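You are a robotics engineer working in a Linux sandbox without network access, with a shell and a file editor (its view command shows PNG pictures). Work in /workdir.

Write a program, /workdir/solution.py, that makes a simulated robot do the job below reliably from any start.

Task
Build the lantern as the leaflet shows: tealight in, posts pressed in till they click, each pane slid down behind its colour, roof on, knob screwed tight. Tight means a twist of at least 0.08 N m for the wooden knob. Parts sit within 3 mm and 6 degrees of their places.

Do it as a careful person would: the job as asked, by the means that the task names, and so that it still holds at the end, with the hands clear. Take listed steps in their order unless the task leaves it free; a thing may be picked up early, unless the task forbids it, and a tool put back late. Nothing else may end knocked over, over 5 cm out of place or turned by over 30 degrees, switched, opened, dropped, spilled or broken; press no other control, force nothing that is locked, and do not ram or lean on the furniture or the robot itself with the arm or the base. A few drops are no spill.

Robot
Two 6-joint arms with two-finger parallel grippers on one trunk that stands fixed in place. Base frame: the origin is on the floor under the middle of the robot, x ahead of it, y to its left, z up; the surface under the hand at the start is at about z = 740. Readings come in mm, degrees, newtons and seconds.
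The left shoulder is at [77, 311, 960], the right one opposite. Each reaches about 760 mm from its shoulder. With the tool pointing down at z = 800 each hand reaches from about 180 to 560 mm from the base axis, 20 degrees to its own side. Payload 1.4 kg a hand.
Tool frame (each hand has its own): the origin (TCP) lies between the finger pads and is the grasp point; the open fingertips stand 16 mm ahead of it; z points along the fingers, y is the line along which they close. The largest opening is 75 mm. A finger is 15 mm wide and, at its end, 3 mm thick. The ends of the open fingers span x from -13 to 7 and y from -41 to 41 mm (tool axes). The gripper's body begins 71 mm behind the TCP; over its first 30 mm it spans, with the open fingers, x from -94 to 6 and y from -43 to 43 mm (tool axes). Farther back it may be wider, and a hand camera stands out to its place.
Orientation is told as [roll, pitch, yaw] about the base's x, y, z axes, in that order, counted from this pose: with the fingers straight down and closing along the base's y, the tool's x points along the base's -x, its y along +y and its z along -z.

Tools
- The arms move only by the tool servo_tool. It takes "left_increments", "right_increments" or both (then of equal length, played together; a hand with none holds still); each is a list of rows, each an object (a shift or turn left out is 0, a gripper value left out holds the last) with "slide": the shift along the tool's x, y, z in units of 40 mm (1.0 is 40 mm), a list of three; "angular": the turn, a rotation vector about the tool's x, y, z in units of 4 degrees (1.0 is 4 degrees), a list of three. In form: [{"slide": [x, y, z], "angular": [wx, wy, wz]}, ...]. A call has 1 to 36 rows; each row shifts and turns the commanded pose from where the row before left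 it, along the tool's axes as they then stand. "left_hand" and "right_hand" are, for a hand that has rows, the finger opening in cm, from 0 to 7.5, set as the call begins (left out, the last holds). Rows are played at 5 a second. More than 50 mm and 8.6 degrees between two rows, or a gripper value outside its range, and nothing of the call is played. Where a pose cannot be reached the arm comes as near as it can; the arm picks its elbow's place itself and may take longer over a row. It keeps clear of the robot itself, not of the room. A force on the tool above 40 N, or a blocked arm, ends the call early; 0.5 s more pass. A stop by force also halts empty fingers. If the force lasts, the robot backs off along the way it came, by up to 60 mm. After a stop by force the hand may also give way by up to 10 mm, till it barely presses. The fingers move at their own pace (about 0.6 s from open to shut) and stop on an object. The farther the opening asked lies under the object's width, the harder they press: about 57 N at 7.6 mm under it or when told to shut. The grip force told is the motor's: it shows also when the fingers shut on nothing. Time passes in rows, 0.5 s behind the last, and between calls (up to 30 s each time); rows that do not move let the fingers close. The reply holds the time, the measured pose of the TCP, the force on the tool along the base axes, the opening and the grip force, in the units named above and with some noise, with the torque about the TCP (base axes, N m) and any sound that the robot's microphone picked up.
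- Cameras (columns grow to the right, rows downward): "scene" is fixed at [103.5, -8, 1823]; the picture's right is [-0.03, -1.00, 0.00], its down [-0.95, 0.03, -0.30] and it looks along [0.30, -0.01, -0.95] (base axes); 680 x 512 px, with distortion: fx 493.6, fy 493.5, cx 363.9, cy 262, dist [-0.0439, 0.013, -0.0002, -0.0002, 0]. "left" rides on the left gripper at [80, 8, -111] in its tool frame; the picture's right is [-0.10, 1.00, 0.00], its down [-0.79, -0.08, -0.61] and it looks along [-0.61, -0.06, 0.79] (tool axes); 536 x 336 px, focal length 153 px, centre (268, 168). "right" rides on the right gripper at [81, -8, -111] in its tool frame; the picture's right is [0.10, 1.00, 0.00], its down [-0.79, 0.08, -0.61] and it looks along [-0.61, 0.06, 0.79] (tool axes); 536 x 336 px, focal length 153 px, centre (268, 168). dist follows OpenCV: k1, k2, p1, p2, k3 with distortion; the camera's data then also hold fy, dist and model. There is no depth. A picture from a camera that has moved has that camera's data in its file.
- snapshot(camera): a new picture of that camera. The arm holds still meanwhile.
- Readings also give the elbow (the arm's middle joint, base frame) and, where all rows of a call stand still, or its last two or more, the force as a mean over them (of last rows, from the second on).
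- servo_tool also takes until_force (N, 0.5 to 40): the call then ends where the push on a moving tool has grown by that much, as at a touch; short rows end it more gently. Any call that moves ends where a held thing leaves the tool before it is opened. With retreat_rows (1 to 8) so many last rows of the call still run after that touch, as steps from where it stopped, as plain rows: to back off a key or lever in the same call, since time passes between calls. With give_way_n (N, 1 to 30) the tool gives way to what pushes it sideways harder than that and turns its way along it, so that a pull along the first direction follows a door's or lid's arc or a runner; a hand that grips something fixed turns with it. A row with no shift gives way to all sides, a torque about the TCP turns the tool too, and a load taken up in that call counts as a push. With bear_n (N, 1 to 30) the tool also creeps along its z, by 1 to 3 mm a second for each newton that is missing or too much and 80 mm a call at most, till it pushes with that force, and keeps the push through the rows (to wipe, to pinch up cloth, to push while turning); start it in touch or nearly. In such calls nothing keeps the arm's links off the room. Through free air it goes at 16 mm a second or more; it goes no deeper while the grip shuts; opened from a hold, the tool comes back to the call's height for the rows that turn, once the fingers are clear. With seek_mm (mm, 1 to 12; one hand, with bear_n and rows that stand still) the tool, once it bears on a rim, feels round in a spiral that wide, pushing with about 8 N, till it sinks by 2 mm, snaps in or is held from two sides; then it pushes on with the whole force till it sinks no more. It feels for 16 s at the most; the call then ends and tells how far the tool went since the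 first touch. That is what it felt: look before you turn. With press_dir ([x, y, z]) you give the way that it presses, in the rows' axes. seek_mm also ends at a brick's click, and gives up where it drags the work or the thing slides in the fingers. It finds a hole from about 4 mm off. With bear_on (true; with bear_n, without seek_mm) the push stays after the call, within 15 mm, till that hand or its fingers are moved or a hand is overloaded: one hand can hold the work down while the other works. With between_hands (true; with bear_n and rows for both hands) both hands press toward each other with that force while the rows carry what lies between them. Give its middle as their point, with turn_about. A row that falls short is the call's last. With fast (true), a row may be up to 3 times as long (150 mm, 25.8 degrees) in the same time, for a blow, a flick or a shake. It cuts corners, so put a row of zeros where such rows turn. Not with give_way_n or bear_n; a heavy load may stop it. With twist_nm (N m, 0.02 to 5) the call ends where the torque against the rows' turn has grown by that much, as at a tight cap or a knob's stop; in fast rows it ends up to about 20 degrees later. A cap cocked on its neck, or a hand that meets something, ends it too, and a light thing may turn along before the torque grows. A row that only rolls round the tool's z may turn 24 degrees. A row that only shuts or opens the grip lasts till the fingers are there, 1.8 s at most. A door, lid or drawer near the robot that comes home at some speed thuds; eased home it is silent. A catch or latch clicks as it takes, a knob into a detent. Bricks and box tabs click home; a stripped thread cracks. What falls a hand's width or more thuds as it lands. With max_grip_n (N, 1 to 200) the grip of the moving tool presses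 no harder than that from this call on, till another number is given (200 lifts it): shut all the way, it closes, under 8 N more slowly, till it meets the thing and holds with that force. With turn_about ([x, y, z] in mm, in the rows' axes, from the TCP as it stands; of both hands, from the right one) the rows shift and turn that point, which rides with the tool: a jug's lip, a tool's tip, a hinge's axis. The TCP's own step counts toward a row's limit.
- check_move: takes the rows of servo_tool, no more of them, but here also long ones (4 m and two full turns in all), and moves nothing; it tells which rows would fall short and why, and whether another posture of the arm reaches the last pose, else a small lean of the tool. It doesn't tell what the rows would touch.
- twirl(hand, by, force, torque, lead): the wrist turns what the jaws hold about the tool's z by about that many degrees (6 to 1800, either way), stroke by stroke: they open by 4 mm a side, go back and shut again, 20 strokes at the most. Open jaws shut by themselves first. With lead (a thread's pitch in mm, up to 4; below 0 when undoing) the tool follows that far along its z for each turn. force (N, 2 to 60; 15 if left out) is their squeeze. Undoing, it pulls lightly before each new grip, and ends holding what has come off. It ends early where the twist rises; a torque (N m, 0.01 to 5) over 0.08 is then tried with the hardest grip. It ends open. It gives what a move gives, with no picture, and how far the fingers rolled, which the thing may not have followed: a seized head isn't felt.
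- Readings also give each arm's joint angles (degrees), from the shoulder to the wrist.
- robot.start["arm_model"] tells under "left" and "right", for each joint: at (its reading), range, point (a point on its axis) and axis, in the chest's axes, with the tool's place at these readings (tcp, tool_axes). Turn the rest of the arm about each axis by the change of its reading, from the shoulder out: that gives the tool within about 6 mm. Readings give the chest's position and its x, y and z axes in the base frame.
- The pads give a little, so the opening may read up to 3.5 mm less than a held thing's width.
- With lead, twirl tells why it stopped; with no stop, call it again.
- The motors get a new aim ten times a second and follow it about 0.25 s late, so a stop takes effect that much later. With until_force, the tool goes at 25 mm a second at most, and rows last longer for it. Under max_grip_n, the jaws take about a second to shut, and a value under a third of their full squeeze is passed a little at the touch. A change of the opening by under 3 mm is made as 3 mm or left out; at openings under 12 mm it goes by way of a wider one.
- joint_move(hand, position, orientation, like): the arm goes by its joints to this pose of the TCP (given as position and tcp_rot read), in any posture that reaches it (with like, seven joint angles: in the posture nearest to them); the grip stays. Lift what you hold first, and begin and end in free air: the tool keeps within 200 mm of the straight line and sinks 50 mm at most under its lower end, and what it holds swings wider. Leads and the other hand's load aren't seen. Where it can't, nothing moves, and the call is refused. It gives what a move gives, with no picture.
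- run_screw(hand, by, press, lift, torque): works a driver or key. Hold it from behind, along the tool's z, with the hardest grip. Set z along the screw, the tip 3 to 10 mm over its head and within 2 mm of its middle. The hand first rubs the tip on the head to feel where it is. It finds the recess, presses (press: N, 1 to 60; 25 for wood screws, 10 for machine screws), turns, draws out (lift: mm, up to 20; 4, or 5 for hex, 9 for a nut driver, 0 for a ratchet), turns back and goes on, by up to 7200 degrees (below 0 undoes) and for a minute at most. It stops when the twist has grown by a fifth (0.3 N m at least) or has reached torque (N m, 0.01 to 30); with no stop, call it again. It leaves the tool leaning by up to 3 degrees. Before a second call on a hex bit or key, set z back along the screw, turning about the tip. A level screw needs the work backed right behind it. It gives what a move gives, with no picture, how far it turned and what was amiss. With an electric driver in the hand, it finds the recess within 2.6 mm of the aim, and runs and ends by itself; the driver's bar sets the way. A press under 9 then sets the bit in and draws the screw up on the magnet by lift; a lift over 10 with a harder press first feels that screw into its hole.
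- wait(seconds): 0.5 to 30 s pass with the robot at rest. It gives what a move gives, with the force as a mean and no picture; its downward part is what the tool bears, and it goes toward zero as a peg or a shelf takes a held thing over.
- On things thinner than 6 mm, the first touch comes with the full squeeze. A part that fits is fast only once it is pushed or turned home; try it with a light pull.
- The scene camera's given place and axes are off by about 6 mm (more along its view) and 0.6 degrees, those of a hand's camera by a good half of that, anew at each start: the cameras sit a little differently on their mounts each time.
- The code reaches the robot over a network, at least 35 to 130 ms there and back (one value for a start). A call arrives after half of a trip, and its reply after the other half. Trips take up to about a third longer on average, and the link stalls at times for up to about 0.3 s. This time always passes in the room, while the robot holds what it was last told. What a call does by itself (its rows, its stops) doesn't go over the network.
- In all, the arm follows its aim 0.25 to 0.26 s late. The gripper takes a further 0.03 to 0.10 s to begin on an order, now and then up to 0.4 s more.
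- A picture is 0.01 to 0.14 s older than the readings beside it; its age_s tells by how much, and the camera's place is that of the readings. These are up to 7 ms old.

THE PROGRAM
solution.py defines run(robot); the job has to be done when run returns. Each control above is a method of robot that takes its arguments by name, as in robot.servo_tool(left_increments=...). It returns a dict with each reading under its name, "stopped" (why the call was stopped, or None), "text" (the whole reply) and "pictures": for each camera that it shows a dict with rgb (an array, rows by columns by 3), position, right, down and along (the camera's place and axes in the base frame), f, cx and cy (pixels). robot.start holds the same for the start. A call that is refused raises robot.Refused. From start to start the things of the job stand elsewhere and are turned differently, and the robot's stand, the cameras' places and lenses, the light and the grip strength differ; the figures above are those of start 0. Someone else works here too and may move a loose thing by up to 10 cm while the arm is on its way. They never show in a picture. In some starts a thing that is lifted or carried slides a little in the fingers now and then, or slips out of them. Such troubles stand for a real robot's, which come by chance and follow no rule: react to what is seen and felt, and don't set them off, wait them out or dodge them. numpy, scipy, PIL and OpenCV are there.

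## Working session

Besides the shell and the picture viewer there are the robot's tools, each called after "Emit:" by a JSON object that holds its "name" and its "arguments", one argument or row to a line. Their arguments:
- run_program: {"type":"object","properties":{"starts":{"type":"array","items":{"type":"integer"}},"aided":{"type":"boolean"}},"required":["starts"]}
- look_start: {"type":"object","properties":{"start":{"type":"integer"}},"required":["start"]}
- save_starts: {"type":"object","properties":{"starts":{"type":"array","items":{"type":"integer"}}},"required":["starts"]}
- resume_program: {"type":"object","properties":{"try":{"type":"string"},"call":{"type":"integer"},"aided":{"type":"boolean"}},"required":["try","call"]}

Start 0 reads:
t: 0.0
left_position: [255.9, 465.5, 969.4]
left_tcp_rot: [0.3, 0.3, 0.3]
left_wrist_force: [0.6, 0.2, -0.4]
left_wrist_torque: [0.02, 0.04, 0.03]
left_grip_width: 75.0
left_grip_force: 0.0
left_joint angles: [-34.4, 4.4, 0.0, 102.5, 73.2, 90.4, -34.1]
left_elbow: [93.0, 323.0, 1222.9]
right_position: [265.4, -459.4, 1021.1]
right_tcp_rot: [-0.5, 0.1, -0.3]
right_wrist_force: [1.6, -0.6, 0.8]
right_wrist_torque: [-0.03, -0.04, 0.05]
right_grip_width: 75.0
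right_grip_force: 0.0
right_joint angles: [-32.3, 5.6, 0.0, 89.3, 84.8, 90.5, -32.0]
right_elbow: [98.9, -324.9, 1223.0]
chest position: [0.1, 0.3, 960.1]
chest axes: [[1.0, 0.0, 0.0], [0.0, 1.0, 0.0], [0.0, 0.0, 1.0]]
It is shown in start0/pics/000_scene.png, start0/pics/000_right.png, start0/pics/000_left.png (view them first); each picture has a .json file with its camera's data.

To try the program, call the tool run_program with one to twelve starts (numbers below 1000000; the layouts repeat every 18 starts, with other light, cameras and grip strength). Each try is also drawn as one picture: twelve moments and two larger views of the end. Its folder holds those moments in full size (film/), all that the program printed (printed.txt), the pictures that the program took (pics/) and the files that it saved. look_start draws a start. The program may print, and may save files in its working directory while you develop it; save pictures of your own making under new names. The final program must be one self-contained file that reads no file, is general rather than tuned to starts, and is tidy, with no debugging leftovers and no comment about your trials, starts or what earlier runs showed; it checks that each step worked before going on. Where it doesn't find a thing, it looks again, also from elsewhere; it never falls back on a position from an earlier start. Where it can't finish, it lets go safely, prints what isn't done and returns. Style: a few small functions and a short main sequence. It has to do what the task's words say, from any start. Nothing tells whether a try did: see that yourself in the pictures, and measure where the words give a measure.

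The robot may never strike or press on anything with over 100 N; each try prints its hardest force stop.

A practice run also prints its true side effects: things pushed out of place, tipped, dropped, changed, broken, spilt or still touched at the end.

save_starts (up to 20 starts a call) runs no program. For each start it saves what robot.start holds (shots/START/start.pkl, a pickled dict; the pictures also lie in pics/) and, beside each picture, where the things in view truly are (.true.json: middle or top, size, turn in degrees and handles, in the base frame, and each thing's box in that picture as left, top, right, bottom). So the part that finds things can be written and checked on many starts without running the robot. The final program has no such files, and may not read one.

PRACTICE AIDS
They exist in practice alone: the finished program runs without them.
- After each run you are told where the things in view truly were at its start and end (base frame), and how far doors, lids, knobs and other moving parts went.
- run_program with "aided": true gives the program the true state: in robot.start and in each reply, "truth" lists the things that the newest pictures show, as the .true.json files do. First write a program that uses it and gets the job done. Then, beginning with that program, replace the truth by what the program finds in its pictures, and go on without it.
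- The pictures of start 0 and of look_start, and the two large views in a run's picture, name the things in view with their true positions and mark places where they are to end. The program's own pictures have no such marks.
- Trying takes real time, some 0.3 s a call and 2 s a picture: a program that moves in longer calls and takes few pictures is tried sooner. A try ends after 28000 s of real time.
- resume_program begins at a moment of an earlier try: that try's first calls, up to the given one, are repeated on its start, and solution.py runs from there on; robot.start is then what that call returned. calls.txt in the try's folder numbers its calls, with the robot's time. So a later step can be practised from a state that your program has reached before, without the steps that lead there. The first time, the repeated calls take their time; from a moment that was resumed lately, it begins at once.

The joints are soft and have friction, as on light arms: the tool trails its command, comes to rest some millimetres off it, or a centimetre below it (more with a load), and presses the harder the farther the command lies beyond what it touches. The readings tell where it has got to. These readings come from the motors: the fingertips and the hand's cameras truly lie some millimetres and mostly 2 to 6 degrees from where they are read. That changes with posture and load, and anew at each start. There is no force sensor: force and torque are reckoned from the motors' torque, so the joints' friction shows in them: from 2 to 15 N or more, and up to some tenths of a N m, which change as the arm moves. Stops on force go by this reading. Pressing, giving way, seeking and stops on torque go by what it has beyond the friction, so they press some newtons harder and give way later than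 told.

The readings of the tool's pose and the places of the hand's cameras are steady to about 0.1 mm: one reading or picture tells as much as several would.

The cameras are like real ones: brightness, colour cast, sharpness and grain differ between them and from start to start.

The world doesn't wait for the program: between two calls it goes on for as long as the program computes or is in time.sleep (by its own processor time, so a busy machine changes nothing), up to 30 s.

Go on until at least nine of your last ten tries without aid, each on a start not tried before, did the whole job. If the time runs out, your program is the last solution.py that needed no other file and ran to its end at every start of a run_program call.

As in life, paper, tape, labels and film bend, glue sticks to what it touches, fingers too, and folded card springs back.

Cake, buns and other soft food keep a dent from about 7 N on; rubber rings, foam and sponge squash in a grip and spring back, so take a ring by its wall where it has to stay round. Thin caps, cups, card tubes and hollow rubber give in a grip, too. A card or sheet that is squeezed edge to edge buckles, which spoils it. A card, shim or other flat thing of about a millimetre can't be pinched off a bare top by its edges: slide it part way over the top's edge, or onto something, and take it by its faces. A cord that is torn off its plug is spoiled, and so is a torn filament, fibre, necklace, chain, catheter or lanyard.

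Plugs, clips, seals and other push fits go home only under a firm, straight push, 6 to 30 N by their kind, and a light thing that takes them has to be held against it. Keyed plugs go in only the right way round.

```bash
cd /workdir; ls -laR . | head -50; cat start0/pics/*.json; nproc; free -g; python3 -c "import cv2, scipy, numpy; print(cv2.__version__, scipy.__version__, numpy.__version__)"
```

```text
.:
total 16
drwxr-xr-x  4 agent agent 4096 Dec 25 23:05 .
drwxr-xr-x 22 root  root  4096 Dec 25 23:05 ..
drwxr-xr-x  2 agent agent 4096 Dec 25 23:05 pics
drwxr-xr-x  3 agent agent 4096 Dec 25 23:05 start0

./pics:
total 8
drwxr-xr-x 2 agent agent 4096 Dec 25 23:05 .
drwxr-xr-x 4 agent agent 4096 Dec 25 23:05 ..

./start0:
total 12
drwxr-xr-x 3 agent agent 4096 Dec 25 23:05 .
drwxr-xr-x 4 agent agent 4096 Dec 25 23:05 ..
drwxr-xr-x 2 agent agent 4096 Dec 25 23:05 pics

./start0/pics:
total 920
drwxr-xr-x 2 agent agent   4096 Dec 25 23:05 .
drwxr-xr-x 3 agent agent   4096 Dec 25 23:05 ..
-rw-r--r-- 1 agent agent    196 Jan  1  1970 000_left.json
-rw-r--r-- 1 agent agent 264884 Jan  1  1970 000_left.png
-rw-r--r-- 1 agent agent    197 Jan  1  1970 000_right.json
-rw-r--r-- 1 agent agent 222912 Jan  1  1970 000_right.png
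-rw-r--r-- 1 agent agent    275 Jan  1  1970 000_scene.json
-rw-r--r-- 1 agent agent 427903 Jan  1  1970 000_scene.png
{"position": [175.9, 472.1, 1080.3], "right": [0.0917, 0.9958, 0.0044], "down": [0.7904, -0.0755, 0.6079], "along": [0.6056, -0.0522, -0.794], "f": 152.6, "cx": 268.0, "cy": 168.0, "age_s": 0.113}{"position": [185.7, -465.2, 1131.9], "right": [-0.0924, 0.9957, -0.009], "down": [0.7874, 0.0786, 0.6113], "along": [0.6094, 0.0494, -0.7913], "f": 152.6, "cx": 268.0, "cy": 168.0, "age_s": 0.105}{"position": [103.5, -8.0, 1823.0], "right": [-0.0303, -0.9995, 0.0], "down": [-0.9539, 0.0289, -0.2988], "along": [0.2987, -0.0091, -0.9543], "f": 493.6, "cx": 363.9, "cy": 262.0, "fy": 493.5, "dist": [-0.0439, 0.013, -0.0002, -0.0002, 0], "model": "radial", "age_s": 0.089}2
               total        used        free      shared  buff/cache   available
Mem:               3           0           3           0           0           3
Swap:              0           0           0
4.12.0 1.16.1 2.3.5
```

View /workdir/start0/pics/000_scene.png

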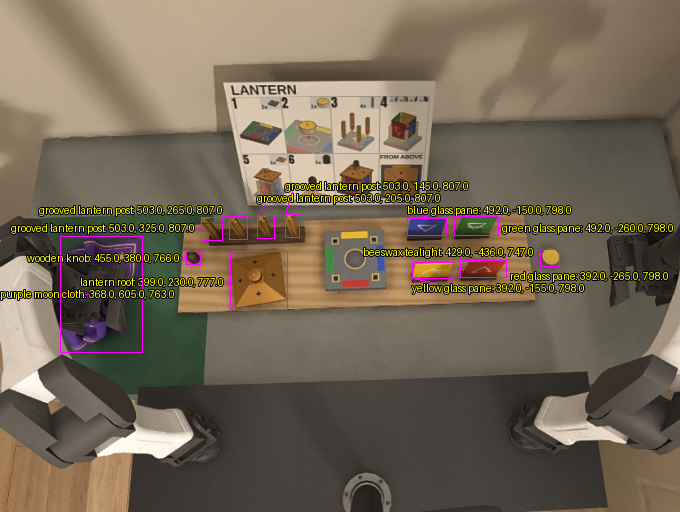

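View /workdir/start0/pics/000_right.png

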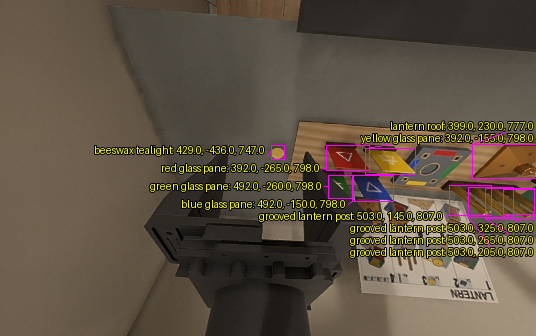

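View /workdir/start0/pics/000_left.png

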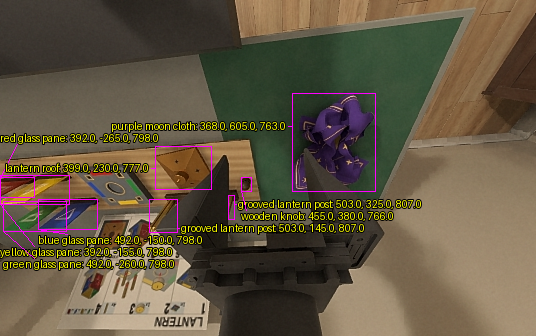

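Emit:
{"name": "save_starts", "arguments": {
  "starts": [0,1,2,3,4,5,6,7,8,9,10,11,12,13,14,15,16,17]
}}

```text
shots/0: start.pkl, pics/000_scene.true.json, pics/000_right.true.json, pics/000_left.true.json
shots/1: start.pkl, pics/000_scene.true.json, pics/000_right.true.json, pics/000_left.true.json
shots/2: start.pkl, pics/000_scene.true.json, pics/000_right.true.json, pics/000_left.true.json
shots/3: start.pkl, pics/000_scene.true.json, pics/000_right.true.json, pics/000_left.true.json
shots/4: start.pkl, pics/000_scene.true.json, pics/000_right.true.json, pics/000_left.true.json
shots/5: start.pkl, pics/000_scene.true.json, pics/000_right.true.json, pics/000_left.true.json
shots/6: start.pkl, pics/000_scene.true.json, pics/000_right.true.json, pics/000_left.true.json
shots/7: start.pkl, pics/000_scene.true.json, pics/000_right.true.json, pics/000_left.true.json
shots/8: start.pkl, pics/000_scene.true.json, pics/000_right.true.json, pics/000_left.true.json
shots/9: start.pkl, pics/000_scene.true.json, pics/000_right.true.json, pics/000_left.true.json
shots/10: start.pkl, pics/000_scene.true.json, pics/000_right.true.json, pics/000_left.true.json
shots/11: start.pkl, pics/000_scene.true.json, pics/000_right.true.json, pics/000_left.true.json
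shots/12: start.pkl, pics/000_scene.true.json, pics/000_right.true.json, pics/000_left.true.json
shots/13: start.pkl, pics/000_scene.true.json, pics/000_right.true.json, pics/000_left.true.json
shots/14: start.pkl, pics/000_scene.true.json, pics/000_right.true.json, pics/000_left.true.json
shots/15: start.pkl, pics/000_scene.true.json, pics/000_right.true.json, pics/000_left.true.json
shots/16: start.pkl, pics/000_scene.true.json, pics/000_right.true.json, pics/000_left.true.json
shots/17: start.pkl, pics/000_scene.true.json, pics/000_right.true.json, pics/000_left.true.json
```

Emit:
{"name": "look_start", "arguments": {
  "start": 1
}}

```text
t: 0.0
left_position: [254.1, 469.6, 970.5]
left_tcp_rot: [0.4, 0.0, 0.4]
left_wrist_force: [0.2, -0.1, -0.7]
left_wrist_torque: [-0.01, 0.01, 0.01]
left_grip_width: 75.1
left_grip_force: 0.1
left_joint angles: [-35.3, 4.3, 0.0, 102.3, 73.2, 90.3, -34.9]
left_elbow: [91.9, 323.1, 1222.8]
right_position: [268.1, -454.9, 970.1]
right_tcp_rot: [-0.5, 0.0, -0.3]
right_wrist_force: [0.2, -0.4, -0.3]
right_wrist_torque: [-0.01, -0.02, -0.01]
right_grip_width: 75.1
right_grip_force: 0.1
right_joint angles: [-31.3, 5.0, 0.0, 101.6, 73.1, 90.5, -31.1]
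right_elbow: [97.1, -321.9, 1223.1]
chest position: [0.2, 0.0, 960.2]
chest axes: [[1.0, 0.0, 0.0], [0.0, 1.0, 0.0], [0.0, 0.0, 1.0]]
pictures: runs/002_start1/pics/000_scene.png, runs/002_start1/pics/000_right.png, runs/002_start1/pics/000_left.png
```

```bash
cd /workdir; ls shots/0 shots/0/pics; cat shots/0/pics/000_scene.true.json; python3 -c "
import pickle
s=pickle.load(open('shots/0/start.pkl','rb'))
for k,v in s.items():
    if k=='pictures':
        for c,p in v.items():
            print(c,{kk:(vv if kk!='rgb' else vv.shape) for kk,vv in p.items()})
    else: print(k,repr(v))
"
```

```text
shots/0:
pics
start.pkl

shots/0/pics:
000_left.json
000_left.png
000_left.true.json
000_right.json
000_right.png
000_right.true.json
000_scene.json
000_scene.png
000_scene.true.json
{"time_s": 0.0, "things": [{"name": "beeswax tealight", "centre": [429.0, -436.0, 747.0], "size": [39.0, 39.0, 15.0], "yaw": -18.0, "tilt": 0, "foot_top_z": [740.0, 755.0], "box": [540, 249, 559, 266]}, {"name": "red glass pane", "centre": [392.0, -265.0, 798.0], "size": [78.0, 3.0, 98.0], "yaw": -90.0, "tilt": 2, "foot_top_z": [749.0, 847.0], "box": [460, 260, 506, 277]}, {"name": "blue glass pane", "centre": [492.0, -150.0, 798.0], "size": [78.0, 3.0, 98.0], "yaw": -90.0, "tilt": 2, "foot_top_z": [749.0, 847.0], "box": [407, 218, 446, 235]}, {"name": "yellow glass pane", "centre": [392.0, -155.0, 798.0], "size": [78.0, 3.0, 98.0], "yaw": -90.0, "tilt": 2, "foot_top_z": [749.0, 847.0], "box": [412, 262, 453, 278]}, {"name": "green glass pane", "centre": [492.0, -260.0, 798.0], "size": [78.0, 3.0, 98.0], "yaw": -90.0, "tilt": 2, "foot_top_z": [749.0, 847.0], "box": [454, 216, 498, 235]}, {"name": "lantern roof", "centre": [399.0, 230.0, 777.0], "size": [114.0, 114.0, 57.0], "yaw": -82.0, "tilt":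 0, "foot_top_z": [749.0, 806.0], "box": [230, 251, 287, 309]}, {"name": "grooved lantern post", "centre": [503.0, 325.0, 807.0], "size": [16.0, 16.0, 110.0], "yaw": -90.0, "tilt": 0, "foot_top_z": [752.0, 862.0], "box": [201, 217, 222, 240]}, {"name": "grooved lantern post", "centre": [503.0, 265.0, 807.0], "size": [16.0, 16.0, 110.0], "yaw": -90.0, "tilt": 0, "foot_top_z": [752.0, 862.0], "box": [229, 216, 247, 239]}, {"name": "grooved lantern post", "centre": [503.0, 205.0, 807.0], "size": [16.0, 16.0, 110.0], "yaw": -90.0, "tilt": 0, "foot_top_z": [752.0, 862.0], "box": [257, 215, 274, 238]}, {"name": "grooved lantern post", "centre": [503.0, 145.0, 807.0], "size": [16.0, 16.0, 110.0], "yaw": -90.0, "tilt": 0, "foot_top_z": [752.0, 862.0], "box": [285, 214, 299, 237]}, {"name": "wooden knob", "centre": [455.0, 380.0, 766.0], "size": [26.0, 26.0, 34.0], "yaw": -90.0, "tilt": 0, "foot_top_z": [749.0, 783.0], "box": [186, 251, 200, 264]}, {"name": "purple moon cloth", "centre": [368.0, 605.0, 763.0], "corners": [[476.0, 688.0, 755.0], [248.0, 630.0, 753.0], [287.0, 532.0, 741.0], [507.0, 514.0, 740.0]], "top_z": 806.0, "own_corners": [[300.0, 643.0, 740.0], [287.0, 532.0, 741.0], [507.0, 514.0, 740.0], [426.0, 714.0, 740.0]], "lies_open": 0.38, "box": [60, 236, 142, 352]}]}stopped None
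text 't: 0.0\nleft_position: [255.9, 465.5, 969.4]\nleft_tcp_rot: [0.3, 0.3, 0.3]\nleft_wrist_force: [0.6, 0.2, -0.4]\nleft_wrist_torque: [0.02, 0.04, 0.03]\nleft_grip_width: 75.0\nleft_grip_force: 0.0\nleft_joint angles: [-34.4, 4.4, 0.0, 102.5, 73.2, 90.4, -34.1]\nleft_elbow: [93.0, 323.0, 1222.9]\nright_position: [265.4, -459.4, 1021.1]\nright_tcp_rot: [-0.5, 0.1, -0.3]\nright_wrist_force: [1.6, -0.6, 0.8]\nright_wrist_torque: [-0.03, -0.04, 0.05]\nright_grip_width: 75.0\nright_grip_force: 0.0\nright_joint angles: [-32.3, 5.6, 0.0, 89.3, 84.8, 90.5, -32.0]\nright_elbow: [98.9, -324.9, 1223.0]\nchest position: [0.1, 0.3, 960.1]\nchest axes: [[1.0, 0.0, 0.0], [0.0, 1.0, 0.0], [0.0, 0.0, 1.0]]'
t 0.0
left_position [255.9, 465.5, 969.4]
left_tcp_rot [0.3, 0.3, 0.3]
left_wrist_force [0.6, 0.2, -0.4]
left_wrist_torque [0.02, 0.04, 0.03]
left_grip_width 75.0
left_grip_force 0.0
left_joint angles [-34.4, 4.4, 0.0, 102.5, 73.2, 90.4, -34.1]
left_elbow [93.0, 323.0, 1222.9]
right_position [265.4, -459.4, 1021.1]
right_tcp_rot [-0.5, 0.1, -0.3]
right_wrist_force [1.6, -0.6, 0.8]
right_wrist_torque [-0.03, -0.04, 0.05]
right_grip_width 75.0
right_grip_force 0.0
right_joint angles [-32.3, 5.6, 0.0, 89.3, 84.8, 90.5, -32.0]
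right_elbow [98.9, -324.9, 1223.0]
chest position [0.1, 0.3, 960.1]
chest axes [[1.0, 0.0, 0.0], [0.0, 1.0, 0.0], [0.0, 0.0, 1.0]]
scene {'position': array([ 103.5,   -8. , 1823. ]), 'right': array([-0.0303, -0.9995,  0.    ]), 'down': array([-0.9539,  0.0289, -0.2988]), 'along': array([ 0.2987, -0.0091, -0.9543]), 'f': 493.6, 'cx': 363.9, 'cy': 262.0, 'fy': 493.5, 'dist': array([-0.0439,  0.013 , -0.0002, -0.0002,  0.    ]), 'model': 'radial', 'age_s': 0.089, 'rgb': (512, 680, 3)}
right {'position': array([ 185.7, -465.2, 1131.9]), 'right': array([-0.0924,  0.9957, -0.009 ]), 'down': array([0.7874, 0.0786, 0.6113]), 'along': array([ 0.6094,  0.0494, -0.7913]), 'f': 152.6, 'cx': 268.0, 'cy': 168.0, 'age_s': 0.105, 'rgb': (336, 536, 3)}
left {'position': array([ 175.9,  472.1, 1080.3]), 'right': array([0.0917, 0.9958, 0.0044]), 'down': array([ 0.7904, -0.0755,  0.6079]), 'along': array([ 0.6056, -0.0522, -0.794 ]), 'f': 152.6, 'cx': 268.0, 'cy': 168.0, 'age_s': 0.113, 'rgb': (336, 536, 3)}
arm_model {'left': {'at': [-34.37, 4.38, 0.0, 102.52, 73.18, 90.43, -34.11], 'range': [[-148.0, 173.0], [-88.0, 118.0], [0.0, 0.0], [2.0, 175.0], [-88.0, 88.0], [2.0, 178.0], [-118.0, 118.0]], 'point': [[60.0, 300.0, -40.9], [76.5, 311.3, 0.0], [76.5, 311.3, 0.0], [93.2, 322.7, 263.2], [301.1, 464.9, 249.4], [333.6, 487.1, 175.3], [300.8, 465.0, 140.1]], 'axis': [[0.0, 0.0, -1.0], [-0.5646, 0.8254, 0.0], [0.0, 0.0, 0.0], [-0.5646, 0.8254, 0.0], [-0.5646, 0.8254, 0.0], [0.8254, 0.5646, -0.0015], [0.0055, -0.0054, 1.0]], 'slides': [False, False, False, False, False, False, False], 'tcp': [256.0, 465.5, 9.3], 'tool_axes': [[-1.0, -0.0047, 0.0055], [-0.0046, 1.0, 0.0055], [-0.0055, 0.0054, -1.0]]}, 'right': {'at': [-32.33, 5.63, 0.0, 89.32, 84.83, 90.45, -31.99], 'range': [[-148.0, 173.0],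 [-88.0, 118.0], [0.0, 0.0], [2.0, 175.0], [-88.0, 88.0], [2.0, 178.0], [-118.0, 118.0]], 'point': [[60.0, -300.0, -40.9], [76.9, -310.7, 0.0], [76.9, -310.7, 0.0], [98.8, -324.5, 262.7], [309.4, -457.8, 301.4], [343.0, -479.1, 227.5], [309.6, -458.3, 192.1]], 'axis': [[0.0, 0.0, 1.0], [0.5348, 0.845, 0.0], [0.0, 0.0, 0.0], [0.5348, 0.845, 0.0], [0.5348, 0.845, 0.0], [-0.8449, 0.5348, -0.0039], [-0.0009, -0.0087, -1.0]], 'slides': [False, False, False, False, False, False, False], 'tcp': [265.5, -459.2, 61.1], 'tool_axes': [[-1.0, 0.006, 0.0009], [0.006, 0.9999, -0.0087], [-0.0009, -0.0087, -1.0]]}}
```

```bash
cd /workdir; mkdir -p tmp; python3 -c "
from PIL import Image
ims=[Image.open(f'shots/{i}/pics/000_scene.png') for i in range(18)]
for k in range(3):
    W=Image.new('RGB',(680*3,512*2))
    for j in range(6):
        W.paste(ims[k*6+j],((j%3)*680,(j//3)*512))
    W.save(f'tmp/m{k}.png')
im=ims[0].crop((170,60,580,330)).resize((410*4,270*4),Image.BICUBIC); im.save('tmp/z0.png')
"
```

```text
(no output)
```

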